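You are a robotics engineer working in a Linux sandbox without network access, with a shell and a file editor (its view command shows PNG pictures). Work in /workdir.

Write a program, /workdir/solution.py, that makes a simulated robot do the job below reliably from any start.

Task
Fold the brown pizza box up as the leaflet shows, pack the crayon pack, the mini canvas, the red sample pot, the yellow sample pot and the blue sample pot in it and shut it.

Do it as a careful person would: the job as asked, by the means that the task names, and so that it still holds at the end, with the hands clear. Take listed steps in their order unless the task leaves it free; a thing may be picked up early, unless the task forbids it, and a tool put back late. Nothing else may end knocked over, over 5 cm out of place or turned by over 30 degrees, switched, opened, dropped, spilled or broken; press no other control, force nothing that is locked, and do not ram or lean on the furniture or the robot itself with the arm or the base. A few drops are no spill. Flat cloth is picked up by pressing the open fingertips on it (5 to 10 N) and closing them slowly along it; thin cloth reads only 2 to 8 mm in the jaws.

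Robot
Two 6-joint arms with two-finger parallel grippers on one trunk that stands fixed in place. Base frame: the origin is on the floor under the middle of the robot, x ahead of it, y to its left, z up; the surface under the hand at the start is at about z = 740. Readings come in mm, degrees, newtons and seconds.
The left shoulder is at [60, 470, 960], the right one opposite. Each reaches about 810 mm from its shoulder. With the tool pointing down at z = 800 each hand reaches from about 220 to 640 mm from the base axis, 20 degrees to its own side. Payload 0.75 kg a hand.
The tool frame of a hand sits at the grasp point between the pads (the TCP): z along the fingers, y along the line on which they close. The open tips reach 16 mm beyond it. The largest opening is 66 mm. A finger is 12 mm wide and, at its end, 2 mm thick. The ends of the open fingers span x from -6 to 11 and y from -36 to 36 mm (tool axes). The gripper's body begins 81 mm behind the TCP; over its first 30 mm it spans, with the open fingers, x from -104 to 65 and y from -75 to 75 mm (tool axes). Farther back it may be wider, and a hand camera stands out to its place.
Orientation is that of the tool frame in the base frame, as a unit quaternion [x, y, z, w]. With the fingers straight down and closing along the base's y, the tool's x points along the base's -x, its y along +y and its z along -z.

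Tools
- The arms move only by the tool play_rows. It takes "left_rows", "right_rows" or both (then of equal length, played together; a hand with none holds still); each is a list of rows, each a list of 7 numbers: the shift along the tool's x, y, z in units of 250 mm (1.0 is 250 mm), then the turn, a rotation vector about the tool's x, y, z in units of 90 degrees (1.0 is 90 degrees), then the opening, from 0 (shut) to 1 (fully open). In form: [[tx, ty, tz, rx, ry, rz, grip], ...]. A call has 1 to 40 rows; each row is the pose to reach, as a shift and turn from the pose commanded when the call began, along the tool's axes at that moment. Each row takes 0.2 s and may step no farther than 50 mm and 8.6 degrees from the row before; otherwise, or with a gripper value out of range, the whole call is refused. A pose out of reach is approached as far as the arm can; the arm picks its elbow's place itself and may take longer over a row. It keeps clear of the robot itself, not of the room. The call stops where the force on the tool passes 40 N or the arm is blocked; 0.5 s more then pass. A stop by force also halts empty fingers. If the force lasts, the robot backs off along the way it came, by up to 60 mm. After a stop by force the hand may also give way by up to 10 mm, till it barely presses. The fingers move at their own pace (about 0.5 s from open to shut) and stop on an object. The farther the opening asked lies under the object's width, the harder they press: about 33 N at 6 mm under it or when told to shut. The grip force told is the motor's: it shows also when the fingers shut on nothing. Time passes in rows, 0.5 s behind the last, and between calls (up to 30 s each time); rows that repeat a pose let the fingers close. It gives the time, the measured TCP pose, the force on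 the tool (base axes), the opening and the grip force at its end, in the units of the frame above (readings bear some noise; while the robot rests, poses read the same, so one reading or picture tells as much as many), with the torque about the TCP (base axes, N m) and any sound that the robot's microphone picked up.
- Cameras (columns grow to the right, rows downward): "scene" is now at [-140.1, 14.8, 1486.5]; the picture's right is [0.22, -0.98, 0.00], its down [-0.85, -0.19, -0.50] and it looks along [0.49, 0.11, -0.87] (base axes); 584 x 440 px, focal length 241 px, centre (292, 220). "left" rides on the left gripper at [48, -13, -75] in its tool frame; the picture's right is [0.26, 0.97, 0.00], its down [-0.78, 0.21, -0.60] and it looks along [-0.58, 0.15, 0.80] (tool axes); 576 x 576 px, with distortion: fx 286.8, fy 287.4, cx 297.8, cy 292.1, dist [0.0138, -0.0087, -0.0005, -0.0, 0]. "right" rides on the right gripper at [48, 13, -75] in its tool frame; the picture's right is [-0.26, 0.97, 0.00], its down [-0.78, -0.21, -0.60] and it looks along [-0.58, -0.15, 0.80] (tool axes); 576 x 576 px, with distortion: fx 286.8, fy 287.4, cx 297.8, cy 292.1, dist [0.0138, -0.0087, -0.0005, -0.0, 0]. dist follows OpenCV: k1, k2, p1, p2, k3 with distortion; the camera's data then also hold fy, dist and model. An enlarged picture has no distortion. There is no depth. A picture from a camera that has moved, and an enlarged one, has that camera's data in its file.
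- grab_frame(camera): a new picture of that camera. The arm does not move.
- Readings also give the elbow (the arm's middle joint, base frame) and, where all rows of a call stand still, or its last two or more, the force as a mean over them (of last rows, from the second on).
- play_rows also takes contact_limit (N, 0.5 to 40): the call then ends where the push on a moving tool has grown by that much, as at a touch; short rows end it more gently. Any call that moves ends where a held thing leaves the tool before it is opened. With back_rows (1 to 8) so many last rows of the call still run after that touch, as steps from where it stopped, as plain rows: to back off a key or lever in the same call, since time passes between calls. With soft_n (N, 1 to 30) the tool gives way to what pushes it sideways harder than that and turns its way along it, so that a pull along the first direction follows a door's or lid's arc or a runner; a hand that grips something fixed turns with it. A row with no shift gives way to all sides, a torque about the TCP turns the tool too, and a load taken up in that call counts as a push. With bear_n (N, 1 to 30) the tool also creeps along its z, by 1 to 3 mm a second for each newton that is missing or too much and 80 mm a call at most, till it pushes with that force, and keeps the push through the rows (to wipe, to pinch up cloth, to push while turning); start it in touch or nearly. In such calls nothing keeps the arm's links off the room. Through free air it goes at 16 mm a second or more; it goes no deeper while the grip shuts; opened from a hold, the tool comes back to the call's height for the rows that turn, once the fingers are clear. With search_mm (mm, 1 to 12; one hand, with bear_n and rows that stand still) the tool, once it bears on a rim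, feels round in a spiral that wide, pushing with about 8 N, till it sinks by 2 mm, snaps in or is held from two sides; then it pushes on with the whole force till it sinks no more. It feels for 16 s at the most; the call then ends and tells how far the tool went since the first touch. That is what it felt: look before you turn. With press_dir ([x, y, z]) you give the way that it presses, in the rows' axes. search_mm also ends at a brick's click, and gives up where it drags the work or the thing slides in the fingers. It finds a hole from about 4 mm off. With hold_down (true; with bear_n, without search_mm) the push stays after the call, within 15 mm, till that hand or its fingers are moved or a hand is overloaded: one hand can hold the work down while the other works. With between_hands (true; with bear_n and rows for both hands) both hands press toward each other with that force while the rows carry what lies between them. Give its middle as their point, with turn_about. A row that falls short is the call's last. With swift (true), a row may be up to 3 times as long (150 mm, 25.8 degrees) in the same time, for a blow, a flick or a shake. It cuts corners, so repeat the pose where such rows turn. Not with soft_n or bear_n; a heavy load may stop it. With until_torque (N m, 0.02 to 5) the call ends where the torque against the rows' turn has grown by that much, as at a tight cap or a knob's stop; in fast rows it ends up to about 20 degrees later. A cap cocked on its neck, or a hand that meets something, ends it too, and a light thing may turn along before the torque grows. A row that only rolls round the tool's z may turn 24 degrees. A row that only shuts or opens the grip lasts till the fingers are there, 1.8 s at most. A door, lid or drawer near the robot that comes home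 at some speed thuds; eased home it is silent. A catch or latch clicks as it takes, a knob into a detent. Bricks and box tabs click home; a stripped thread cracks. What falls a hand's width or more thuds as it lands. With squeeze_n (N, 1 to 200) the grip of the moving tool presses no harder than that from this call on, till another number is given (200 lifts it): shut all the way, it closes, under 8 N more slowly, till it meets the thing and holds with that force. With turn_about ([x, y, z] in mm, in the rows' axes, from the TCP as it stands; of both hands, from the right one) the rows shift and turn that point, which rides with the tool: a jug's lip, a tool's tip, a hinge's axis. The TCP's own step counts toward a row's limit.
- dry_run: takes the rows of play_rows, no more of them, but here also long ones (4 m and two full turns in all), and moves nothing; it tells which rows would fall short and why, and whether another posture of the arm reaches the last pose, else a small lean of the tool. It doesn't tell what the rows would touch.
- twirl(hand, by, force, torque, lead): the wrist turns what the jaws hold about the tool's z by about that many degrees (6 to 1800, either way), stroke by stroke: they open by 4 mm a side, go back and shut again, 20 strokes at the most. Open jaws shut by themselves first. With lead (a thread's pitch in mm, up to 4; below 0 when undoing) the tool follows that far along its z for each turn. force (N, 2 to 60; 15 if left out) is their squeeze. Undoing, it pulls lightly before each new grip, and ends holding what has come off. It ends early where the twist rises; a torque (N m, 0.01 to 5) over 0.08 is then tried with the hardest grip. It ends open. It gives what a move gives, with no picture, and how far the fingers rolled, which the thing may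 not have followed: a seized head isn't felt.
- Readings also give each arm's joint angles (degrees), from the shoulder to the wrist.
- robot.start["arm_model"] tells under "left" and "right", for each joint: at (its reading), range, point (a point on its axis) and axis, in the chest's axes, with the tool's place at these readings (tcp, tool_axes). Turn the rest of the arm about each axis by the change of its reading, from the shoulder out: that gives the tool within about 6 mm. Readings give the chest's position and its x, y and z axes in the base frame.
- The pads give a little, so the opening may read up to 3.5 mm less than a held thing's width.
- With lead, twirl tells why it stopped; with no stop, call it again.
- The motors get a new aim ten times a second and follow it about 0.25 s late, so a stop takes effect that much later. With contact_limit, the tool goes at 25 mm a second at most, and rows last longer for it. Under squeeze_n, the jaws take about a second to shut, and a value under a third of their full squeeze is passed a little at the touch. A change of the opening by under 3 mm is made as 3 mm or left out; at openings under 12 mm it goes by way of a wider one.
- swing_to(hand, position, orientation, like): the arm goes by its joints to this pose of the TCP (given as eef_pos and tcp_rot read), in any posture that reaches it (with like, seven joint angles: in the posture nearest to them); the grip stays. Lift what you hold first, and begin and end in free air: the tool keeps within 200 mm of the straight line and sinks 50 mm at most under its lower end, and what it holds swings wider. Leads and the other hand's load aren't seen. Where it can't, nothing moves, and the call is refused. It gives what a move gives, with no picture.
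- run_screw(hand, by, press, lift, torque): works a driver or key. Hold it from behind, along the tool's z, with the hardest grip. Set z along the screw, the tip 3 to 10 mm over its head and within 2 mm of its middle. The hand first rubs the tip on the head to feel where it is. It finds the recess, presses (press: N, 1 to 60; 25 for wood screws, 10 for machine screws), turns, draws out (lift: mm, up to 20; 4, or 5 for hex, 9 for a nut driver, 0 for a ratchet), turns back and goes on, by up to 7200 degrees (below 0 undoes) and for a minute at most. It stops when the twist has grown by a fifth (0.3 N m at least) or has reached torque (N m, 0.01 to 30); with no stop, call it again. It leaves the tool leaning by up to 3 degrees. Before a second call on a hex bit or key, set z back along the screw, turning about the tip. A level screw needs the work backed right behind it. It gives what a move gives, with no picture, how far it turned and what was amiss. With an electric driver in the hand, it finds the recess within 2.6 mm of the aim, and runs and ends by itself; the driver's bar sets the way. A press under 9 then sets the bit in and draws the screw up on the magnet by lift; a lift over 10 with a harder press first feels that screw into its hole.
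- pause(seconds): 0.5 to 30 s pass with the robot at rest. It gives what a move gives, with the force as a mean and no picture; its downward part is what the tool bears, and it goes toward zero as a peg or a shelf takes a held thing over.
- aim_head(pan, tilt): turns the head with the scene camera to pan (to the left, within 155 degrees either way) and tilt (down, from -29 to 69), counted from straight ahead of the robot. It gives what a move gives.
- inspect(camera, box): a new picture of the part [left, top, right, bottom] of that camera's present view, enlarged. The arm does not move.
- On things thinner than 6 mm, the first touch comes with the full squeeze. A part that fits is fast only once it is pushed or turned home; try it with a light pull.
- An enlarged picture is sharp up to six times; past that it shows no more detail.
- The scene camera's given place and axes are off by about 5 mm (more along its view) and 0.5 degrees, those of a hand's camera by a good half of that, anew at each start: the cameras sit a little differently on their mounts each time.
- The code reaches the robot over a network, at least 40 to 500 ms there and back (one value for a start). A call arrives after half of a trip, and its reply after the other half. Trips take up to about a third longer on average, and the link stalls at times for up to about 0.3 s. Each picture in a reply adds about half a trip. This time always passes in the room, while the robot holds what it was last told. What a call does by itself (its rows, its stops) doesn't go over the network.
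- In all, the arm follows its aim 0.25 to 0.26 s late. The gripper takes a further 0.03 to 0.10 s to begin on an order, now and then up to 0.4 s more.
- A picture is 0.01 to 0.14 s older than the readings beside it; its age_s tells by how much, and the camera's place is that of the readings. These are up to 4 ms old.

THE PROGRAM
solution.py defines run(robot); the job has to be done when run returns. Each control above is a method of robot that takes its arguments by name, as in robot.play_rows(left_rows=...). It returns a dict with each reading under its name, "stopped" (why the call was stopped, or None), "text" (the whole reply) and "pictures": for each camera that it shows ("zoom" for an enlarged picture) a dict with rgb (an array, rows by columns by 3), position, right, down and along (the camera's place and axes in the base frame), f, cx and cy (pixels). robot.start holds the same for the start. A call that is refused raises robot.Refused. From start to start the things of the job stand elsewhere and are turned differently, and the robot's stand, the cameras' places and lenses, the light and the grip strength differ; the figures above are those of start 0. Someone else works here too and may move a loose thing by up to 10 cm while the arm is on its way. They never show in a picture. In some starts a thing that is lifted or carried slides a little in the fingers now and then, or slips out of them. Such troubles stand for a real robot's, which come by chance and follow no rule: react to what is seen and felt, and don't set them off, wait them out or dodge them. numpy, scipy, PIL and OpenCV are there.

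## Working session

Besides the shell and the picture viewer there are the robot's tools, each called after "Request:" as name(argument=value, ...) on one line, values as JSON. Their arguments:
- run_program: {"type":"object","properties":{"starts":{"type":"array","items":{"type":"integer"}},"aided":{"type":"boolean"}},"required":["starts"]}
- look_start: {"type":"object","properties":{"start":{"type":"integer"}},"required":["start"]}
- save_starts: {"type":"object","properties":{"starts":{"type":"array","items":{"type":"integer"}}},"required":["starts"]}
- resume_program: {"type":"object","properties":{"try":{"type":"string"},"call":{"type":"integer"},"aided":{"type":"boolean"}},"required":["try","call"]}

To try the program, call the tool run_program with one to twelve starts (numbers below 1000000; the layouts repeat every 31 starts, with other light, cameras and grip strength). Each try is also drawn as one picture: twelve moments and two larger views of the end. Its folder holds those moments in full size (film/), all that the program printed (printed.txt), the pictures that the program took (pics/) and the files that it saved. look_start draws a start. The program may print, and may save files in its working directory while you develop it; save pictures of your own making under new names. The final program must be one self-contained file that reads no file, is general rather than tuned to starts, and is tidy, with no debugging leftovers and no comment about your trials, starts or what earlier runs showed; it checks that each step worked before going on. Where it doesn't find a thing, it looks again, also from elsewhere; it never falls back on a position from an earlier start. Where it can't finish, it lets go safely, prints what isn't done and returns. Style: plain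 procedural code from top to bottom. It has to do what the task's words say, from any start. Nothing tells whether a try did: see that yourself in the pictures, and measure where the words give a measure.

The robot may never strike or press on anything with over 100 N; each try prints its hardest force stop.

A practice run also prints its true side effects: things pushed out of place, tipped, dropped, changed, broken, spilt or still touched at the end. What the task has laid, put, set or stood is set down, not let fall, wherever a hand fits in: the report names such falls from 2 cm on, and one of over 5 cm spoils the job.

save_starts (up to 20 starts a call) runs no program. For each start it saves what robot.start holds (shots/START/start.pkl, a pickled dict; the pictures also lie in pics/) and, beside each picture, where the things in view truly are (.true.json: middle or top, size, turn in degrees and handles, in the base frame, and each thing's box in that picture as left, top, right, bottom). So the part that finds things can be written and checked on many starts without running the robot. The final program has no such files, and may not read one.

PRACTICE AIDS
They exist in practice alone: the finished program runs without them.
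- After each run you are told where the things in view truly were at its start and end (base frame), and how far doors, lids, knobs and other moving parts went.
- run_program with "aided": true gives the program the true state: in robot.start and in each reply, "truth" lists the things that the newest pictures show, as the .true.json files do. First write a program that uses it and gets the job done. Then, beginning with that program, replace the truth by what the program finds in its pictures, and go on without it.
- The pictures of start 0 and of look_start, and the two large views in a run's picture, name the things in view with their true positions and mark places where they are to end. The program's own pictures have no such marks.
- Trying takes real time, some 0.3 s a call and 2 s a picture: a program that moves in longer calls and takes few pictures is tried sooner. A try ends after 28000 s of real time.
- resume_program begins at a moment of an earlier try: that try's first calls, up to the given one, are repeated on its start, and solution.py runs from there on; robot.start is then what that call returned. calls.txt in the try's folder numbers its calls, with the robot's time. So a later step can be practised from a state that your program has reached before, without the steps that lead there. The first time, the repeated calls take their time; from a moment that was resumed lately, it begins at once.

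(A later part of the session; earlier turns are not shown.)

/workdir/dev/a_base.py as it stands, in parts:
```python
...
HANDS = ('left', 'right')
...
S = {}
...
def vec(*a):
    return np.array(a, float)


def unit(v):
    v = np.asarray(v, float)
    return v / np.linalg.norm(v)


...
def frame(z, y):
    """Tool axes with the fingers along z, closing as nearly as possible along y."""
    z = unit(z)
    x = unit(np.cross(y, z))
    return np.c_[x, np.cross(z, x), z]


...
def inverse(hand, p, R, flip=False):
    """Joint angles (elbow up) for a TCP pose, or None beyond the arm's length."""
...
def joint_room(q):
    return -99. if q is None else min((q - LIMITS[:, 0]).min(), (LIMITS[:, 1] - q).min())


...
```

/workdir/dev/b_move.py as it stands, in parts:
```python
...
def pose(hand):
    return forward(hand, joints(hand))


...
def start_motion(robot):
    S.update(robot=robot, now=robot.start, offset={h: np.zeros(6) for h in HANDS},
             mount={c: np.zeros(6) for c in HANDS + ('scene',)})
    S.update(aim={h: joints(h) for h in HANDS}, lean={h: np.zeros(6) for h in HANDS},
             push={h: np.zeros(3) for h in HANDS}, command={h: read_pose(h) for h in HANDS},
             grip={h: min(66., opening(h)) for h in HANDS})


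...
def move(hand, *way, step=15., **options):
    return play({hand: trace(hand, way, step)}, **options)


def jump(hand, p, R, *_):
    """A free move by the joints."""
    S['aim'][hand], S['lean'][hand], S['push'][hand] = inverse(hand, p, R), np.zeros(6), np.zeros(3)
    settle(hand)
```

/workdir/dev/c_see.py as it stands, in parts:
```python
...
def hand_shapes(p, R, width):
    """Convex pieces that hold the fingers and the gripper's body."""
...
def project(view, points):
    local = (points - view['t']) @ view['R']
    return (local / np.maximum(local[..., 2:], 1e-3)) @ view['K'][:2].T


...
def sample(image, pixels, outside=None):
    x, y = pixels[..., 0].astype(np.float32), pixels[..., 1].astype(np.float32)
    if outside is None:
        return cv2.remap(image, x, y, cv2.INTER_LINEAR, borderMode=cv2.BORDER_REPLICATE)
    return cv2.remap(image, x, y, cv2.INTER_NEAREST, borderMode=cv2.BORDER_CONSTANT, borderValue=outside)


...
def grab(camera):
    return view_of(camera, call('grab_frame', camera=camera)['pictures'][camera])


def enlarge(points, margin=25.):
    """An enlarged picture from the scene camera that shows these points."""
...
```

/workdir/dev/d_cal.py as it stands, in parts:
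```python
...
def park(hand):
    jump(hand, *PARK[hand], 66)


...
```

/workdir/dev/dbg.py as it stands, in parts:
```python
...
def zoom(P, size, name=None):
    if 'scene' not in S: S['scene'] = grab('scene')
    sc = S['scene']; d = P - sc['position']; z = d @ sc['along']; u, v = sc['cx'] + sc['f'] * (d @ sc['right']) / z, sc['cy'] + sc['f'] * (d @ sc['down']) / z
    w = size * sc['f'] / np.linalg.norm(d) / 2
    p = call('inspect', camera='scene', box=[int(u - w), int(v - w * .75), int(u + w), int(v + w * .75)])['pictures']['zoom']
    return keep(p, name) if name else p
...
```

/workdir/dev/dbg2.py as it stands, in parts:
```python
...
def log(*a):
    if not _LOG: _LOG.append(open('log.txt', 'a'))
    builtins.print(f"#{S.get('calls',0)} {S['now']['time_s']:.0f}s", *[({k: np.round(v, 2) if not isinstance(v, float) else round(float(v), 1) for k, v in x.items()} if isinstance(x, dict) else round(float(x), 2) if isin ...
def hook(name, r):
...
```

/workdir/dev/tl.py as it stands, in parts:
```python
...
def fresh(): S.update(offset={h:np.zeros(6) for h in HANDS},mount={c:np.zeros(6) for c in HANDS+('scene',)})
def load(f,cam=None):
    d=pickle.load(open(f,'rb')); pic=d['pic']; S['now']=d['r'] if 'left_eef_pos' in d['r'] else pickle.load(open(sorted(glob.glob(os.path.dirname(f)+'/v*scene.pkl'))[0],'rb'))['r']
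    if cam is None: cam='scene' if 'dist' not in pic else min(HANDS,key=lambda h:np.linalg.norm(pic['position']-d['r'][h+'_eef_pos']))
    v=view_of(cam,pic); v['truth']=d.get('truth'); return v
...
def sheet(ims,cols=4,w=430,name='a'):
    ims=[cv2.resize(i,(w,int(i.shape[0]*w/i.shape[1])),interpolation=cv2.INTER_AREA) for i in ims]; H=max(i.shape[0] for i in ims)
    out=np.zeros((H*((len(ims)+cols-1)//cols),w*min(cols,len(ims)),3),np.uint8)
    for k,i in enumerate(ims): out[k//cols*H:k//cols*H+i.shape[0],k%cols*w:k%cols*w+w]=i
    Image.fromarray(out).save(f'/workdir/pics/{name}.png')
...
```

```bash
cd /workdir; for r in 034 035 036 037 038 039; do echo "### $r"; awk '/^def run/{f=1} f' runs/${r}_start1/solution.py | cut -c1-300; done; cut -c1-200 runs/038_start1/log.txt | head -30; echo;  cut -c1-230 runs/043_start1/log.txt | sed 's/.*0) //' | head -40
```

```text
### 034
def run(robot):
    start_motion(robot); hook('',robot.start); known(); look()
    jump('left',aim('left')[0]+60*UP,aim('left')[1])
    jump('right',vec(380,-150,900),DOWN)
    pin('left',B(0,-60),force=25,tilt=30,toward=Bd(0,-1)); look()
    h='right'; H=B(0,-94.6); n=Bd(0,1)
    jump(h,*tip(B(-100,-182,50),frame(-UP,Bd(-1,0)),1,66))
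    probe(h,H,n,Bd(1,0),88,86,-1,8,15,7,0.2)
### 035
def run(robot):
    start_motion(robot); hook('',robot.start); known(); look()
    jump('left',aim('left')[0]+60*UP,aim('left')[1])
    jump('right',vec(380,-150,900),DOWN)
    pin('left',B(0,-60),force=25,tilt=30,toward=Bd(0,-1)); look()
    h='right'
    for rep in range(2):
      for lean in(8,15,25):
        for seat in(3,18):
          for skew in(0,12):
            tbox(); probe(h,B(0,-94.6),Bd(0,1),Bd(1,0),88,86,-1,7,lean,seat,skew)
### 036
def run(robot):
    start_motion(robot); hook('',robot.start); known(); look()
    h='left'
    jump(h,vec(400,250,900),DOWN)
    pin('right',B(0,-70),force=25); look()
    for name,su,skew in(('left side',-1,10),('right side',1,25)):
      for N in(7,12):
        for lean,seat,follow in((5,3,.5),(15,3,.5),(15,3,0),(15,9,.5),(25,3,1.2))[:4]:
            tbox(); probe(h,name,B(91*su,30 if su>0 else 0),Bd(-su,0),51.3,su,N,lean,seat,skew,follow)
### 037
def run(robot):
    start_motion(robot); hook('',robot.start); known(); look()
    jump('left',aim('left')[0]+60*UP,aim('left')[1])
    jump('right',vec(380,-150,900),DOWN)
    pin('left',B(0,-60),force=25,tilt=30,toward=Bd(0,-1)); look()
    h='right'
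    for a in((8,15,0,.2),(8,6,0,.2),(8,6,20,0),(8,6,25,1),(12,6,20,.5),(12,6,0,1)):
        probe(h,B(0,-94.6),Bd(0,1),Bd(1,0),88,86,-1,*a)
        if A('front wall')>4: break
    look()
### 038
def run(robot):
    start_motion(robot); hook('',robot.start); known(); look()
    jump('left',aim('left')[0]+60*UP,aim('left')[1])
    jump('right',vec(380,-150,900),DOWN)
    pin('left',B(0,-60),force=25,tilt=30,toward=Bd(0,-1)); look()
    h='right'; s=1
    for k in range(3):
        sidelift(h,B(0,-94.6),Bd(0,1),Bd(1,0),88,86,-1)
        if A('front wall')>6: break
    unpin('left'); pin('left',B(0,50),force=18,tilt=25,toward=Bd(0,-1)); look(); H=B(0,-94.6); n=Bd(0,1)
    ax=np.cross(UP,n)
    def inn(x,z,g,t,f=None): return tip(H+x*n+z*UP,turn(ax*-t)@frame(-UP,s*n),s,g,f)
    def two(x,z,g,t,f=None): return tip(H+x*n+z*UP,turn(ax*-t)@frame(-UP,s*n),-s,g,f)
    jump(h,*two(-116,90,66,40)); move(h,two(-116,90,66,40),two(-114,8,66,40))
    for w in((-97,16,66,40),(-85,38,66,40),(-62,55,66,40),(-35,52,66,30),(-2,40,66,15)):
        move(h,two(*w),step=8); ang(w)
    call('pause',seconds=2)
    move(h,two(-40,45,66,15),two(-70,110,66,15)); look()
    move(h,inn(-95,125,0,20),inn(-95,55,0,20))
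    for w in((-55,62,0,20),(-30,74,0,20),(0,80,10,20),(16,78,30,20),(29,68,50,20),(37,54,60,20),(36,36,52,15),(28,24,38,10),(17,16,24,5),(11,14,14,0),(5,14,3,0)):
        move(h,inn(*w),step=6); ang(w)
        if w[2]>=30 or w[3]<10: st(h)
    zoom(H,300)
    move(h,inn(15,18,25,0)); move(h,inn(15,80,25,0)); look(); zoom(B(0,0),400)
### 039
def run(robot):
    start_motion(robot); hook('',robot.start); known(); look()
    jump('left',aim('left')[0]+60*UP,aim('left')[1])
    h='right'; s=1
    pin('left',B(0,50),force=18,tilt=25,toward=Bd(0,-1)); look(); H=B(0,-94.6); n=Bd(0,1)
    ax=np.cross(UP,n)
    def inn(x,z,g,t,f=None): return tip(H+x*n+z*UP,turn(ax*-t)@frame(-UP,s*n),s,g,f)
    jump(h,*inn(-95,125,0,20)); move(h,inn(-95,125,0,20),inn(-95,55,0,20),inn(-55,62,0,20),inn(-30,74,0,20))
    for w in((0,84,0,20),(16,82,0,20),(26,72,0,20),(24,62,0,20),(16,53,0,20),(6,46,0,20),(22,50,40,20),(36,42,58,20),(28,24,40,10),(17,16,24,5),(11,14,14,0),(5,14,3,0)):
        move(h,inn(*w),step=6); ang(w); st(h)
    zoom(H,300)
    move(h,inn(15,18,25,0)); move(h,inn(15,80,25,0)); look(); zoom(B(0,0),400)
#3 LOOK ([383.0, 92.0], -9.0, 0) {'right side': 84.2, 'front wall': 0.1, 'wall top': -0.0, 'inner wall': -0.0, 'right front ear': 89.0}
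#7 pin l p [378.3  39.3 753. ] err [ 0.5 -0.8  0.1] dR [-0.1  0.2  0.1] F [ 1.9 -0.5 27.4] g 0.0 25.5
#8 LOOK ([382.0, 94.0], -9.0, 0) {'right side': 84.2, 'front wall': 0.1, 'wall top': -0.0, 'inner wall': -0.0, 'right front ear': 88.9}
#11 edge r p [299.5 -75.1 759.9] err [-0.2 -0.2  0.5] dR [-0.3  0.3  0.2] F [-8.1  1.   1.4] g 66.0 1.4
#11  ([381.0, 94.0], -9.0, 0) {'right side': 84.2, 'front wall': 0.1, 'wall top': -0.0, 'inner wall': -0.0, 'right front ear': 88.9}
#12 1 ([381.0, 94.0], -9.0, 0) {'right side': 84.2, 'front wall': 0.5, 'wall top': -0.0, 'inner wall': -0.0, 'right front ear': 88.9}
#13 14 ([381.0, 94.0], -8.0, 0) {'right side': 84.2, 'front wall': 11.9, 'wall top': 2.9, 'inner wall': 2.0, 'right front ear': 88.9}
#14 24 ([381.0, 94.0], -8.0, 0) {'right side': 84.2, 'front wall': 22.5, 'wall top': 4.2, 'inner wall': 3.1, 'right front ear': 88.9}
#15 33 ([381.0, 94.0], -8.0, 0) {'right side': 84.2, 'front wall': 32.8, 'wall top': 4.2, 'inner wall': 3.2, 'right front ear': 88.9}
#16 40 ([381.0, 94.0], -8.0, 0) {'right side': 84.2, 'front wall': 8.2, 'wall top': 0.5, 'inner wall': 0.7, 'right front ear': 88.9}
#17 48 ([381.0, 94.0], -8.0, 0) {'right side': 84.2, 'front wall': 8.2, 'wall top': 0.5, 'inner wall': 0.7, 'right front ear': 88.9}
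#17  r p [314.5 -45.5 833.2] err [14.3 -4.3  3.2] dR [ 0.1 -1.1 -1. ] F [-2.6 -5.   0.3] g 65.7 0.1
#20 LOOK ([381.0, 95.0], -8.0, 0) {'right side': 84.2, 'front wall': 8.2, 'wall top': 0.5, 'inner wall': 0.7, 'right front ear': 88.9}
#23 pin l p [391.1 150.6 753.9] err [-0.8 -0.2  0.4] dR [ 0.   0.2 -0.1] F [-5.5  2.9 22.1] g 0.0 26.2
#24 LOOK ([382.0, 94.0], -8.0, 0) {'right side': 84.2, 'front wall': 8.3, 'wall top': 0.5, 'inner wall': 0.7, 'right front ear': 88.9}
#27 (-97, 16, 66, 40) ([382.0, 94.0], -8.0, 0) {'right side': 84.2, 'front wall': 11.9, 'wall top': 0.8, 'inner wall': 0.8, 'right front ear': 88.9}
#28 (-85, 38, 66, 40) ([382.0, 94.0], -8.0, 0) {'right side': 84.2, 'front wall': 23.1, 'wall top': 4.0, 'inner wall': 3.5, 'right front ear': 88.9}
#29 (-62, 55, 66, 40) ([382.0, 94.0], -8.0, 0) {'right side': 84.2, 'front wall': 37.8, 'wall top': 6.5, 'inner wall': 5.7, 'right front ear': 88.8}
#30 (-35, 52, 66, 30) ([382.0, 94.0], -8.0, 0) {'right side': 84.2, 'front wall': 54.2, 'wall top': 3.7, 'inner wall': 2.6, 'right front ear': 88.8}
#31 (-2, 40, 66, 15) ([382.0, 94.0], -8.0, 0) {'right side': 84.2, 'front wall': 86.7, 'wall top': 0.9, 'inner wall': 0.9, 'right front ear': 89.1}
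#34 LOOK ([382.0, 94.0], -8.0, 0) {'right side': 84.2, 'front wall': 45.4, 'wall top': 1.3, 'inner wall': 1.4, 'right front ear': 89.0}
#36 (-55, 62, 0, 20) ([382.0, 94.0], -8.0, 0) {'right side': 84.2, 'front wall': 59.1, 'wall top': 1.8, 'inner wall': 1.8, 'right front ear': 89.0}
#37 (-30, 74, 0, 20) ([382.0, 94.0], -8.0, 0) {'right side': 84.2, 'front wall': 73.2, 'wall top': 2.7, 'inner wall': 2.5, 'right front ear': 89.0}
#38 (0, 80, 10, 20) ([382.0, 94.0], -8.0, 0) {'right side': 84.2, 'front wall': 89.3, 'wall top': 3.7, 'inner wall': 3.3, 'right front ear': 89.5}
#39 (16, 78, 30, 20) ([382.0, 94.0], -8.0, 0) {'right side': 84.0, 'front wall': 92.1, 'wall top': 15.6, 'inner wall': 12.8, 'right front ear': 108.1}
#39  r p [371.2  -5.5 831.1] err [-0.1 -1.8  3.2] dR [ 0.1 -0.  -0.1] F [-2.1 -4.6  1. ] g 30.1 0.1
#40 (29, 68, 50, 20) ([382.0, 94.0], -8.0, 0) {'right side': 82.8, 'front wall': 92.0, 'wall top': 42.5, 'inner wall': 13.0, 'right front ear': 103.9}
#40  r p [372.    0.7 821.1] err [0.2 0.8 6.6] dR [ 0.6 -0.2 -0.2] F [-3.2 -4.9  1.6] g 49.9 0.2
#41 (37, 54, 60, 20) ([382.0, 94.0], -8.0, 0) {'right side': 83.2, 'front wall': 91.9, 'wall top': 50.7, 'inner wall': 28.1, 'right front ear': 103.6}
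#41  r p [372.8   3.6 806.7] err [0.6 0.3 7.9] dR [ 0.6 -0.3  0.1] F [-2.5 -3.7  2.4] g 59.5 0.1

{'inner wall': 1.4, 'wall top': 1.3, 'front wall': 45.4, 'right side': 84.2, 'left side': 84.5, 'right front ear': 89.0, 'left front ear': 89.7}
#6 pin l p [392.3 150.2 753.9] err [-0.6  0.4  0.4] dR [-0.2  0.3  0.4] F [ 2.8 -1.9 16.1] g 0.0 25.7
{'inner wall': 1.2, 'wall top': 1.2, 'front wall': 44.4, 'right side': 84.2, 'left side': 84.5, 'right front ear': 88.9, 'left front ear': 89.7}
{'inner wall': 2.9, 'wall top': 3.4, 'front wall': 86.7, 'right side': 84.2, 'left side': 84.5, 'right front ear': 89.1, 'left front ear': 89.7}
     in [-5.5 98.1] out [-36.3  72.4] ff [0. 0.] 0.1 Lz 16.2
{'inner wall': 8.3, 'wall top': 9.4, 'front wall': 90.5, 'right side': 84.2, 'left side': 84.5, 'right front ear': 90.7, 'left front ear': 90.8}
     in [ 9.7 94.7] out [-21.   69.1] ff [ 2. -1.] 0.1 Lz 16.3
{'inner wall': 13.3, 'wall top': 16.7, 'front wall': 91.2, 'right side': 84.0, 'left side': 84.4, 'right front ear': 98.6, 'left front ear': 99.3}
     in [17.4 87.4] out [-13.3  61.8] ff [ 2. -3.] 0.3 Lz 16.0
{'inner wall': 13.0, 'wall top': 28.4, 'front wall': 91.5, 'right side': 83.8, 'left side': 84.2, 'right front ear': 101.7, 'left front ear': 102.5}
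     in [20.6 78.7] out [-10.1  52.9] ff [ 1. -3.] 0.1 Lz 15.4
{'inner wall': 13.0, 'wall top': 50.4, 'front wall': 90.9, 'right side': 83.8, 'left side': 84.0, 'right front ear': 95.8, 'left front ear': 95.6}
     in [19.6 64.9] out [-9.2 41. ] ff [ 0. -5.] 2.1 Lz 15.4
{'inner wall': 12.0, 'wall top': 74.6, 'front wall': 87.7, 'right side': 86.3, 'left side': 86.4, 'right front ear': 98.7, 'left front ear': 98.5}
     in [19.8 57.2] out [-6.6 35.1] ff [ 0. -5.] 0.6 Lz 16.4
{'inner wall': 11.2, 'wall top': 87.4, 'front wall': 87.7, 'right side': 89.6, 'left side': 89.6, 'right front ear': 97.3, 'left front ear': 97.3}
     in [20.  52.2] out [-6.7 30.1] ff [ 0. -5.] 1.5 Lz 16.1
{'inner wall': 8.8, 'wall top': 88.4, 'front wall': 90.5, 'right side': 89.1, 'left side': 89.1, 'right front ear': 93.5, 'left front ear': 92.7}
     in [34.  50.4] out [-7.3 21.8] ff [ 0. -3.] 1.0 Lz 14.9
{'inner wall': 12.9, 'wall top': 101.1, 'front wall': 90.5, 'right side': 90.5, 'left side': 90.3, 'right front ear': 92.5, 'left front ear': 91.4}
     in [35.4 38.8] out [-7.7 19. ] ff [ 0. -3.] 0.8 Lz 15.9
{'inner wall': 27.6, 'wall top': 102.0, 'front wall': 90.5, 'right side': 90.5, 'left side': 90.3, 'right front ear': 91.4, 'left front ear': 90.5}
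     in [32.6 31.1] out [-4.5 21.1] ff [ 0. -2.] 0.1 Lz 15.4
{'inner wall': 50.3, 'wall top': 101.2, 'front wall': 90.4, 'right side': 90.5, 'left side': 90.3, 'right front ear': 90.1, 'left front ear': 90.0}
     in [23.7 21. ] out [-2.6 18. ] ff [ 0. -1.] 1.2 Lz 15.5
{'inner wall': 59.7, 'wall top': 101.4, 'front wall': 90.2, 'right side': 90.5, 'left side': 90.3, 'right front ear': 89.8, 'left front ear': 89.8}
     in [17.7 20.3] out [ 0.6 20. ] ff [ 0. -1.] 7.2 Lz 17.0
{'inner wall': 69.5, 'wall top': 95.2, 'front wall': 89.2, 'right side': 90.5, 'left side': 90.3, 'right front ear': 89.6, 'left front ear': 89.6}
     in [15.  20.8] out [ 0.7 20.5] ff [0. 0.] 33.2 Lz 18.1
{'inner wall': 70.6, 'wall top': 94.3, 'front wall': 89.2, 'right side': 90.5, 'left side': 90.3, 'right front ear': 89.6, 'left front ear': 89.6}
     in [14.9 20.2] out [ 0.6 20. ] ff [0. 0.] 32.8 Lz 14.7
{'inner wall': 80.4, 'wall top': 87.4, 'front wall': 89.1, 'right side': 90.0, 'left side': 90.2, 'right front ear': 89.6, 'left front ear': 89.6}
     in [13.  20.8] out [ 0.3 20.5] ff [  0. -15.] 28.6 Lz 14.3
#27  r p [368.    4.  835.6] err [-2.2 -0.4 -0.4] dR [ 0.   0.1 -0.1] F [1.8 4.4 0. ] g 24.8 0.1
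{'inner wall': 42.1, 'wall top': 59.1, 'front wall': 51.7, 'right side': 86.3, 'left side': 88.3, 'right front ear': 88.9, 'left front ear': 88.8}
```

```bash
cd /workdir; cat > dev/e31.py <<'E'
def run(robot):
    start_motion(robot); hook('',robot.start)
    for h in HANDS: park(h)
    S['whole']=grab('scene'); eye=S['whole']['t']; h='right'; c=vec(380,0,950); d=unit(c-eye)
    z=unit(np.cross(d,np.cross(vec(0.2,1,0),d))); side=np.cross(d,z)
    for y,g in((side,66),(side,0),(d,0),(-d,66)):
        for s in (1,-1):
            R=frame(z,s*y); q=inverse(h,c,R)
            if joint_room(q)>5: break
        log(q); jump(h,c,R); move(h,(c,R,g)); enlarge(np.concatenate(hand_shapes(*pose(h),66)),10)
E
./mk.sh dev/a_base.py dev/b_move.py dev/c_see.py dev/d_cal.py dev/e_things.py dev/dbg2.py dev/e31.py
```

```text
(no output)
```

Request:
run_program(starts=[1], aided=true)

```text
start 1: the program ran to its end; ended at 20 s after 15 calls; force stops 0; side effects: none; picture: runs/071_start1/film.png
truly, at the start (base frame, mm): brown pizza box middle [380.0, 59.0, 741.0], turned -8.0 degrees; crayon pack middle [418.0, -220.0, 748.0], turned -6.0 degrees; brown pizza box inside top [380.0, 60.0, 742.0], turned -8.0 degrees; mini canvas middle [317.0, -277.0, 748.0], turned -21.0 degrees; red sample pot middle [566.0, -125.0, 749.0], turned -114.0 degrees; yellow sample pot middle [537.0, -236.0, 749.0], turned -144.0 degrees; blue sample pot middle [608.0, -263.0, 749.0], turned -45.0 degrees; brown pizza box front wall middle [362.0, -61.0, 741.0], turned to -0.0 degrees (shut 90.0, open 0.0); brown pizza box left side middle [264.0, 76.0, 741.0], turned to -0.0 degrees (shut 90.0, open 0.0); brown pizza box wall top middle [358.0, -89.0, 741.0],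 turned to -0.0 degrees (shut 90.0, open 0.0); brown pizza box left front ear middle [246.0, -44.0, 741.0], turned to -0.0 degrees (shut 90.0, open 0.0); brown pizza box right side middle [495.0, 42.0, 741.0], turned to 0.0 degrees (shut 90.0, open 0.0); brown pizza box inner wall middle [354.0, -116.0, 741.0], turned to -0.0 degrees (shut 90.0, open 0.0); brown pizza box back wall middle [397.0, 178.0, 741.0], turned to -0.0 degrees (shut 90.0, open 0.0); brown pizza box right front ear middle [477.0, -78.0, 741.0], turned to -0.0 degrees (shut 90.0, open 0.0); brown pizza box left back ear middle [282.0, 195.0, 741.0], turned to 0.0 degrees (shut 90.0, open 0.0)
truly, at the end (base frame, mm): brown pizza box middle [380.0, 59.0, 741.0], turned -8.0 degrees; crayon pack middle [418.0, -220.0, 748.0], turned -6.0 degrees; brown pizza box inside top [380.0, 60.0, 742.0], turned -8.0 degrees; mini canvas middle [317.0, -277.0, 748.0], turned -21.0 degrees; red sample pot middle [566.0, -125.0, 749.0], turned -114.0 degrees; yellow sample pot middle [537.0, -236.0, 749.0], turned -144.0 degrees; blue sample pot middle [608.0, -263.0, 749.0], turned -45.0 degrees; brown pizza box front wall middle [362.0, -61.0, 741.0], turned to -0.0 degrees (shut 90.0, open 0.0); brown pizza box wall top middle [358.0, -89.0, 741.0], turned to -0.0 degrees (shut 90.0, open 0.0); brown pizza box left side middle [264.0, 76.0, 741.0], turned to -0.0 degrees (shut 90.0, open 0.0); brown pizza box left front ear middle [246.0, -44.0, 741.0], turned to -0.0 degrees (shut 90.0, open 0.0); brown pizza box inner wall middle [354.0, -116.0, 741.0], turned to -0.0 degrees (shut 90.0, open 0.0); brown pizza box right side middle [495.0, 42.0, 741.0], turned to 0.0 degrees (shut 90.0, open 0.0);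 brown pizza box right front ear middle [477.0, -78.0, 741.0], turned to -0.0 degrees (shut 90.0, open 0.0); brown pizza box back wall middle [397.0, 178.0, 741.0], turned to -0.0 degrees (shut 90.0, open 0.0); brown pizza box left back ear middle [282.0, 195.0, 741.0], turned to 0.0 degrees (shut 90.0, open 0.0)
truly, parts that move: brown pizza box front wall turns from 90 (shut) to 0 (open) degrees: -0 at the start, -0 to -0 on the way, -0 at the end; brown pizza box left side turns from 90 (shut) to 0 (open) degrees: -0 at the start, -0 to -0 on the way, -0 at the end; brown pizza box wall top turns from 90 (shut) to 0 (open) degrees: -0 at the start, -0 to -0 on the way, -0 at the end; brown pizza box left front ear turns from 90 (shut) to 0 (open) degrees: -0 at the start, -0 to -0 on the way, -0 at the end; brown pizza box right side turns from 90 (shut) to 0 (open) degrees: 0 at the start, 0 to 0 on the way, 0 at the end; brown pizza box inner wall turns from 90 (shut) to 0 (open) degrees: -0 at the start, -0 to -0 on the way, -0 at the end; brown pizza box back wall turns from 90 (shut) to 0 (open) degrees: -0 at the start, -0 to -0 on the way, -0 at the end; brown pizza box right front ear turns from 90 (shut) to 0 (open) degrees: -0 at the start, -0 to -0 on the way, -0 at the end
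```

```bash
cd /workdir; cat > dev/v14.py <<'E'
exec(open('dev/tl.py').read()); ims=[]
fresh(); S['offset']['right']=vec(1.95,-0.72,1.1,-3.09,-2.82,-1.2)
for k,f in enumerate(sorted(glob.glob('runs/071_start1/v*zoom.pkl'))):
    v=load(f); p,R=pose('right'); a=np.arange(-120,120,.4); b=np.arange(-170,40,.4)
    ax=1 if k<2 else 0
    P=p+a[None,:,None]*R[:,ax]+b[:,None,None]*R[:,2]
    im=sample(v['rgb'],project(v,P)); im=(255*(np.clip(im,0,255)/255)**.55).astype(np.uint8)
    im[::25,::2]=(0,160,255); im[::2,::25]=(0,160,255); im[425]=(255,0,0); im[:,300]=(255,0,0); ims.append(im)
sheet(ims,2,600)
E
python3 dev/v14.py
```

```text
(no output)
```

View /workdir/pics/a.png

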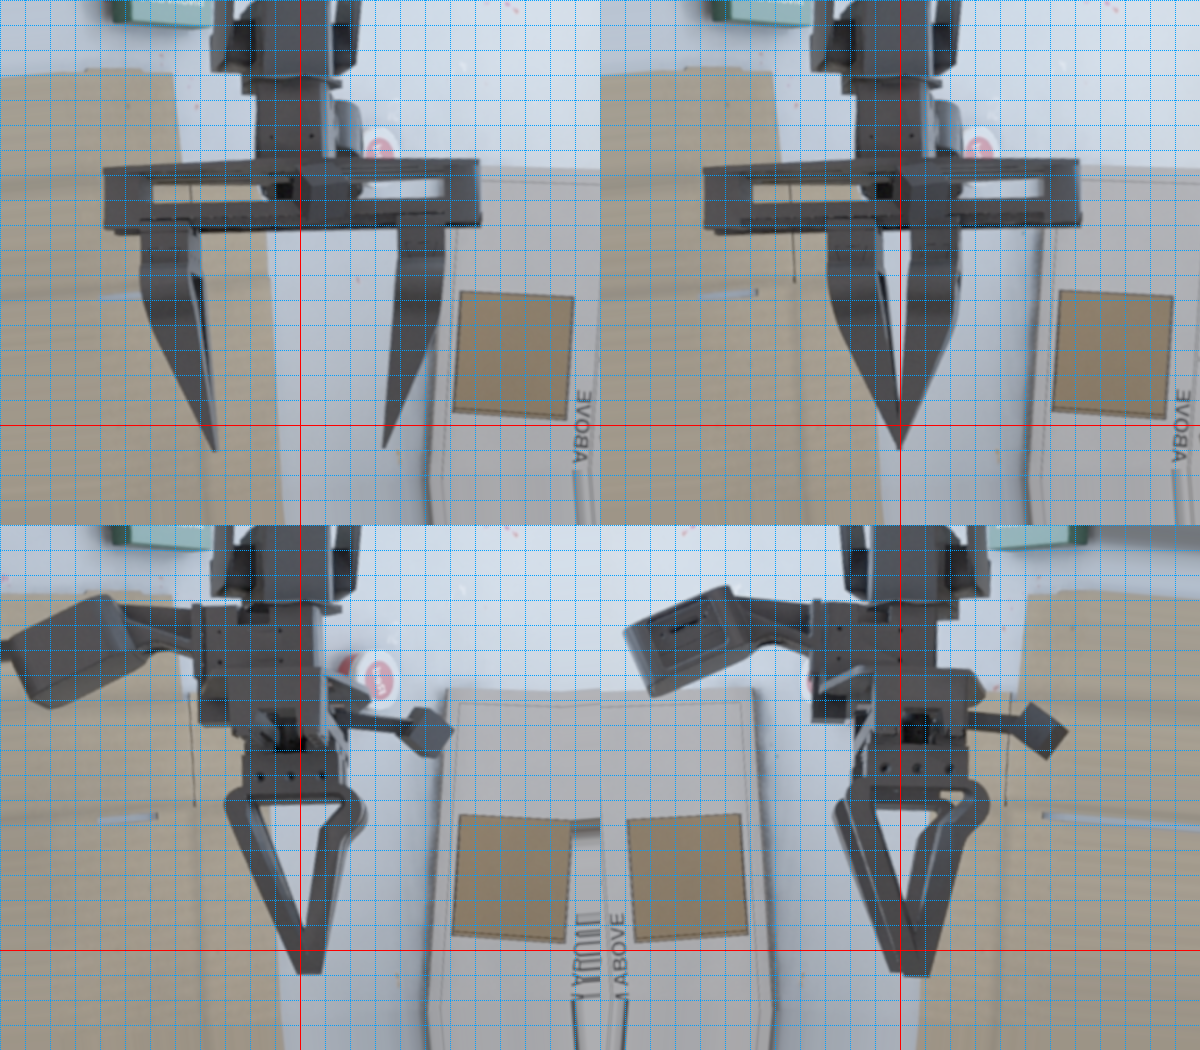

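```bash
cd /workdir; for r in 046 047 048 049 050 051; do echo "### $r"; awk '/^def run/{f=1} f' runs/${r}_start1/solution.py | cut -c1-260 | grep -E "pin|drag|fold"; grep -E "pin r|rest|LOOK" runs/${r}_start1/log.txt | cut -c1-190 | head -8; done; cut -c1-200 runs/068_start1/log.txt | head -32; cut -c1-170 runs/069_start1/log.txt | grep -v " p \[" | head -20
```

```text
### 046
    drag('right',B(0,-122),at=(0,-20)); unpin('right')
    pin('right',B(0,168),force=22,tilt=30); look()
#5 LOOK ([379.0, 95.0], -8.0, 0) {'back wall': 0.3}
### 047
    jump('right',vec(380,-200,900),DOWN); drag('left',B(0,-122),at=(0,130)); jump('left',vec(400,330,900),DOWN)
    pin('right',B(0,168),force=22,tilt=30); look()
#5 LOOK ([379.0, 95.0], -8.0, 0) {'back wall': 0.3}
#12 LOOK ([359.0, -28.0], -11.0, 0) {'back wall': -0.0, 'lid': 0.0, 'left lid wing': 0.3, 'lid flap': 0.0, 'right lid wing': 0.3}
#15 pin r p [391.8 128.3 756.5] err [ 1.9 -0.1  3.7] dR [ 0.7 -0.4 -0.2] F [-2.1 -4.6 29. ] g 0.0 24.0
#16 LOOK ([360.0, -27.0], -11.0, 0) {'back wall': -0.1, 'lid': 0.2, 'left lid wing': 0.3, 'lid flap': 0.0, 'right lid wing': 0.3}
#22 LOOK ([359.0, -27.0], -12.0, 0) {'back wall': -0.1, 'lid': 0.1, 'left lid wing': 0.8, 'lid flap': 0.0, 'right lid wing': 0.4}
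#28 LOOK ([359.0, -27.0], -12.0, 0) {'back wall': -0.1, 'lid': 0.1, 'left lid wing': 0.3, 'lid flap': 0.0, 'right lid wing': 0.4}
#34 LOOK ([359.0, -27.0], -12.0, 0) {'back wall': -0.1, 'lid': 0.1, 'left lid wing': 0.3, 'lid flap': 0.0, 'right lid wing': 0.4}
#40 LOOK ([359.0, -28.0], -12.0, 0) {'back wall': -0.1, 'lid': 0.1, 'left lid wing': 0.4, 'lid flap': 0.0, 'right lid wing': 0.4}
### 048
#5 LOOK ([359.0, -27.0], -11.0, 0) {'back wall': -0.1, 'lid flap': 65.0, 'lid': 0.2, 'right lid wing': 63.6, 'left lid wing': 0.5}
#51 LOOK ([358.0, -27.0], -13.0, 0) {'back wall': -0.1, 'lid flap': 64.9, 'lid': 0.1, 'right lid wing': 63.5, 'left lid wing': 0.6}
#100 LOOK ([353.0, -27.0], -16.0, 0) {'back wall': -0.1, 'lid flap': 64.5, 'lid': 0.2, 'right lid wing': 63.4, 'left lid wing': 2.5}
#143 LOOK ([349.0, -27.0], -18.0, 0) {'back wall': -0.1, 'lid flap': 64.3, 'lid': 0.1, 'right lid wing': 63.3, 'left lid wing': 2.1}
#188 LOOK ([345.0, -26.0], -20.0, 0) {'back wall': -0.1, 'lid flap': 64.2, 'lid': 0.2, 'right lid wing': 63.2, 'left lid wing': 1.9}
#229 LOOK ([342.0, -26.0], -22.0, 0) {'back wall': -0.1, 'lid flap': 64.1, 'lid': 0.2, 'right lid wing': 63.1, 'left lid wing': 4.0}
#270 LOOK ([340.0, -25.0], -24.0, 0) {'back wall': -0.1, 'lid flap': 64.0, 'lid': 0.2, 'right lid wing': 63.0, 'left lid wing': 5.5}
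#311 LOOK ([334.0, -23.0], -26.0, 0) {'back wall': -0.1, 'lid flap': 63.9, 'lid': 0.2, 'right lid wing': 63.0, 'left lid wing': 6.9}
### 049
#5 LOOK ([359.0, -27.0], -11.0, 0) {'back wall': -0.1, 'lid flap': 65.0, 'lid': 0.2, 'right lid wing': 63.6, 'left lid wing': 0.5}
#55 LOOK ([354.0, -30.0], -19.0, 0) {'back wall': -0.1, 'lid flap': 64.6, 'lid': 0.2, 'right lid wing': 63.4, 'left lid wing': 0.8}
#96 LOOK ([349.0, -30.0], -22.0, 0) {'back wall': -0.1, 'lid flap': 64.3, 'lid': 0.2, 'right lid wing': 63.3, 'left lid wing': 0.6}
#142 LOOK ([346.0, -29.0], -23.0, 0) {'back wall': -0.1, 'lid flap': 64.3, 'lid': 0.2, 'right lid wing': 63.3, 'left lid wing': 1.0}
### 050
    fold(h,B(-87.5,215),Bd(1,0),44,-1,Bd(0,-1),0,125,name='left lid wing'); fine()
#5 LOOK ([359.0, -27.0], -11.0, 0) {'back wall': -0.1, 'lid flap': 65.0, 'lid': 0.2, 'right back ear': 89.0, 'left back ear': 87.4, 'right lid wing': 63.6, 'left lid wing': 0.5}
#14 LOOK ([360.0, -28.0], -12.0, 0) {'back wall': -0.1, 'lid flap': 65.0, 'lid': 0.2, 'right back ear': 89.0, 'left back ear': 87.4, 'right lid wing': 63.6, 'left lid wing': 7.6}
#27 LOOK ([360.0, -29.0], -12.0, 0) {'back wall': -0.2, 'lid flap': 65.0, 'lid': 0.2, 'right back ear': 88.9, 'left back ear': 87.4, 'right lid wing': 63.5, 'left lid wing': 68.9}
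#32 LOOK ([360.0, -29.0], -12.0, 0) {'back wall': -0.1, 'lid flap': 99.7, 'lid': 0.2, 'right back ear': 88.9, 'left back ear': 87.4, 'right lid wing': 63.5, 'left lid wing': 68.9}
### 051
    unpin('right'); pin('right',B(0,-92,53.5),force=12,tilt=25,toward=Bd(0,1)); look(); fine()
    unpin('right'); pin('right',B(0,-100),force=3,tilt=35,toward=Bd(0,1))
    move(h,at(155,120,25)); unpin('right'); look(); call('pause',seconds=20); look(); zoom(B(0,0,50),400)
#5 LOOK ([360.0, -29.0], -12.0, 0) {'back wall': -0.1, 'lid flap': 99.7, 'lid': 0.2, 'right back ear': 88.9, 'left back ear': 87.4, 'right lid wing': 63.5, 'left lid wing': 68.9}
#8 pin r p [ 341.5 -125.9  805.9] err [-0.7  0.3 -1.1] dR [ 0.2 -0.2 -0.1] F [-0.3  0.3 12.3] g 0.0 24.2
#9 LOOK ([359.0, -31.0], -12.0, 0) {'back wall': -0.4, 'lid flap': 99.6, 'lid': 0.2, 'right back ear': 88.9, 'left back ear': 87.3, 'right lid wing': 63.5, 'left lid wing': 68.9}
#17 LOOK ([359.0, -32.0], -12.0, 0) {'back wall': 2.2, 'lid flap': 82.0, 'lid': 3.1, 'right back ear': 88.9, 'left back ear': 87.3, 'right lid wing': 63.4, 'left lid wing': 68.7}
#30 pin r p [ 340.8 -137.1  755.6] err [1.6 2.3 3.5] dR [ 0.5 -0.1 -0.2] F [-1.  -3.   6.4] g 0.0 23.9
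#43 LOOK ([313.0, -294.0], -10.0, 0) {'back wall': 2.2, 'lid flap': 82.9, 'lid': 1.9, 'right back ear': 88.3, 'left back ear': 86.6, 'right lid wing': 63.2, 'left lid wing': 68.6}
#45 LOOK ([313.0, -294.0], -10.0, 0) {'back wall': 2.2, 'lid flap': 82.9, 'lid': 1.9, 'right back ear': 88.3, 'left back ear': 86.6, 'right lid wing': 63.2, 'left lid wing': 68.6}
#5 LOOK ([360.0, -29.0], -12.0, 0) None {'back wall': 0.0, 'lid flap': 65.0}
#10 LOOK ([360.0, -26.0], -12.0, 0) [410.0, 204.0, 741.0] {'back wall': 0.0, 'lid flap': 64.9, 'left lid wing': 90.3, 'lid': -0.0}
#15 up ([360.0, -27.0], -12.0, 0) [392.0, 118.0, 875.0] {'back wall': 0.0, 'lid flap': 64.9, 'left lid wing': 89.8, 'lid': 6.1}
#18 let go ([360.0, -27.0], -12.0, 0) [409.0, 201.0, 779.0] {'back wall': 0.0, 'lid flap': 64.9, 'left lid wing': 89.7, 'lid': -1.9}
#20 under ([360.0, -27.0], -12.0, 0) [405.0, 183.0, 820.0] {'back wall': 0.0, 'lid flap': 64.8, 'left lid wing': 89.7, 'lid': 1.2, 'right lid wing': 92.2}
#22 set ([360.0, -27.0], -12.0, 0) [403.0, 173.0, 833.0] {'back wall': 0.0, 'lid flap': 64.8, 'left lid wing': 89.7, 'lid': 1.7, 'right lid wing': 92.1}
#27 30 ([361.0, -22.0], -12.0, 0) [371.0, 26.0, 872.0] {'back wall': 39.1, 'lid flap': 64.8, 'left lid wing': 89.6, 'lid': 29.1, 'right lid wing': 92.1}
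#28 40 ([361.0, -22.0], -12.0, 0) [369.0, 14.0, 864.0] {'back wall': 39.1, 'lid flap': 64.8, 'left lid wing': 89.6, 'lid': 38.6, 'right lid wing': 92.1}
#29 50 ([361.0, -22.0], -12.0, 0) [367.0, 3.0, 853.0] {'back wall': 90.5, 'lid flap': 64.7, 'left lid wing': 89.6, 'lid': 48.1, 'right lid wing': 92.1}
#30 60 ([361.0, -22.0], -12.0, 0) [365.0, -6.0, 841.0] {'back wall': 90.5, 'lid flap': 64.6, 'left lid wing': 89.6, 'lid': 58.1, 'right lid wing': 92.1}
#31 67 ([361.0, -22.0], -12.0, 0) [364.0, -11.0, 831.0] {'back wall': 90.5, 'lid flap': 64.6, 'left lid wing': 89.6, 'lid': 65.0, 'right lid wing': 92.1}
#35 cage ([361.0, -22.0], -12.0, 0) [363.0, -12.0, 829.0] {'back wall': 90.5, 'lid flap': 64.6, 'left lid wing': 89.6, 'lid': 66.2, 'right lid wing': 92.1}
#37 behind ([360.0, -24.0], -12.0, 0) [363.0, -14.0, 830.0] {'back wall': 90.5, 'lid flap': 64.6, 'left lid wing': 89.6, 'lid': 65.6, 'right lid wing': 92.1}
#38 (22, 190) ([360.0, -24.0], -12.0, 0) [362.0, -15.0, 828.0] {'back wall': 90.5, 'lid flap': 80.7, 'left lid wing': 89.6, 'lid': 67.3, 'right lid wing': 92.1}
#39 (21, 172) ([361.0, -25.0], -12.0, 0) [363.0, -14.0, 826.0] {'back wall': 89.2, 'lid flap': 118.3, 'left lid wing': 89.6, 'lid': 69.8, 'right lid wing': 92.1}
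#41 (16, 172) ([361.0, -25.0], -12.0, 0) [362.0, -17.0, 817.0] {'back wall': 89.0, 'lid flap': 118.2, 'left lid wing': 89.6, 'lid': 75.7, 'right lid wing': 92.1}
#42 (13, 172) ([360.0, -25.0], -12.0, 0) [362.0, -18.0, 813.0] {'back wall': 88.9, 'lid flap': 117.1, 'left lid wing': 89.6, 'lid': 78.6, 'right lid wing': 92.1}
#44 (9, 174) ([360.0, -25.0], -12.0, 0) [362.0, -18.0, 809.0] {'back wall': 87.6, 'lid flap': 120.0, 'left lid wing': 89.6, 'lid': 82.4, 'right lid wing': 92.1}
#45 (7, 196) ([357.0, -39.0], -12.0, 0) [358.0, -35.0, 810.0] {'back wall': 90.5, 'lid flap': 119.8, 'left lid wing': 89.6, 'lid': 79.1, 'right lid wing': 92.1}
#47 (3, 202) ([354.0, -47.0], -12.0, 0) [355.0, -41.0, 801.0] {'back wall': 87.4, 'lid flap': 109.0, 'left lid wing': 89.6, 'lid': 87.5, 'right lid wing': 92.1}
#48 (-1.5, 202) ([354.0, -46.0], -12.0, 0) [356.0, -40.0, 802.0] {'back wall': 87.4, 'lid flap': 123.9, 'left lid wing': 89.6, 'lid': 87.2, 'right lid wing': 92.1}
#49 up ([357.0, -34.0], -12.0, 0) [359.0, -26.0, 811.0] {'back wall': 86.9, 'lid flap': 101.2, 'left lid wing': 89.6, 'lid': 81.4, 'right lid wing': 92.1}
#50 clear ([357.0, -34.0], -12.0, 0) [363.0, -8.0, 846.0] {'back wall': 83.9, 'lid flap': 72.1, 'left lid wing': 89.6, 'lid': 60.1, 'right lid wing': 91.9}
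#51 touch ([357.0, -34.0], -12.0, 0) [363.0, -8.0, 846.0] {'back wall': 83.9, 'lid flap': 72.1, 'left lid wing': 89.6, 'lid': 60.1, 'right lid wing': 91.9}
#52  ([357.0, -34.0], -12.0, 0) [363.0, -8.0, 846.0] {'back wall': 83.9, 'lid flap': 72.1, 'left lid wing': 89.6, 'lid': 60.1, 'right lid wing': 91.9}
#53  ([357.0, -34.0], -12.0, 0) [363.0, -8.0, 846.0] {'back wall': 83.9, 'lid flap': 72.1, 'left lid wing': 89.6, 'lid': 60.1, 'right lid wing': 91.9}
#54  ([357.0, -34.0], -12.0, 0) [363.0, -8.0, 846.0] {'back wall': 83.9, 'lid flap': 72.1, 'left lid wing': 89.6, 'lid': 60.1, 'right lid wing': 91.9}
#55  ([357.0, -34.0], -12.0, 0) [363.0, -8.0, 846.0] {'back wall': 83.9, 'lid flap': 72.1, 'left lid wing': 89.6, 'lid': 60.1, 'right lid wing': 91.9}
#57 LOOK ([357.0, -34.0], -12.0, 0) [363.0, -8.0, 846.0] {'back wall': 83.8, 'lid flap': 72.1, 'left lid wing': 89.6, 'lid': 60.0, 'right lid wing': 91.9}
#5 LOOK ([361.0, -25.0], -12.0, 0) [363.0, -15.0, 828.0] {'back wall': 90.4, 'lid flap': 82.3, 'lid': 67.2, 'right lid wing': 92.1}
#6 (22, 192) ([360.0, -25.0], -12.0, 0) [362.0, -15.0, 827.0] {'back wall': 90.3, 'lid flap': 71.2, 'lid': 68.0, 'right lid wing': 92.1}
#7 (21, 177) ([360.0, -25.0], -12.0, 0) [362.0, -15.0, 826.0] {'back wall': 89.8, 'lid flap': 105.7, 'lid': 68.8, 'right lid wing': 92.1}
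#8 (16, 177) ([360.0, -25.0], -12.0, 0) [362.0, -17.0, 819.0] {'back wall': 89.7, 'lid flap': 105.3, 'lid': 73.8, 'right lid wing': 92.1}
#9 (12, 178) ([360.0, -25.0], -12.0, 0) [361.0, -19.0, 812.0] {'back wall': 89.6, 'lid flap': 103.8, 'lid': 78.2, 'right lid wing': 92.1}
#11 (8, 179) ([360.0, -25.0], -12.0, 0) [361.0, -20.0, 804.0] {'back wall': 89.8, 'lid flap': 98.2, 'lid': 83.4, 'right lid wing': 92.1}
#12 (7, 200) ([360.0, -25.0], -12.0, 0) [361.0, -20.0, 804.0] {'back wall': 89.7, 'lid flap': 94.0, 'lid': 83.4, 'right lid wing': 92.1}
#14 (3, 208) ([360.0, -25.0], -12.0, 0) [361.0, -20.0, 804.0] {'back wall': 89.7, 'lid flap': 91.7, 'lid': 83.4, 'right lid wing': 92.1}
#15 (-1.5, 210) ([360.0, -25.0], -12.0, 0) [361.0, -20.0, 804.0] {'back wall': 89.7, 'lid flap': 88.0, 'lid': 83.4, 'right lid wing': 92.1}
#16 up ([360.0, -25.0], -12.0, 0) [361.0, -20.0, 804.0] {'back wall': 89.7, 'lid flap': 88.0, 'lid': 83.4, 'right lid wing': 92.1}
#17 clear ([360.0, -25.0], -12.0, 0) [360.0, -21.0, 790.0] {'back wall': 89.7, 'lid flap': 88.0, 'lid': 92.2, 'right lid wing': 92.1}
#18 touch ([357.0, -37.0], -12.0, 0) [358.0, -33.0, 790.0] {'back wall': 89.7, 'lid flap': 88.0, 'lid': 92.2, 'right lid wing': 92.1}
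#19  ([357.0, -37.0], -12.0, 0) [358.0, -33.0, 790.0] {'back wall': 89.7, 'lid flap': 88.0, 'lid': 92.2, 'right lid wing': 92.1}
#20  ([357.0, -37.0], -12.0, 0) [358.0, -33.0, 790.0] {'back wall': 89.7, 'lid flap': 88.0, 'lid': 92.2, 'right lid wing': 92.1}
#22 LOOK ([357.0, -37.0], -12.0, 0) [358.0, -33.0, 790.0] {'back wall': 89.7, 'lid flap': 88.0, 'lid': 92.2, 'right lid wing': 92.1}
```

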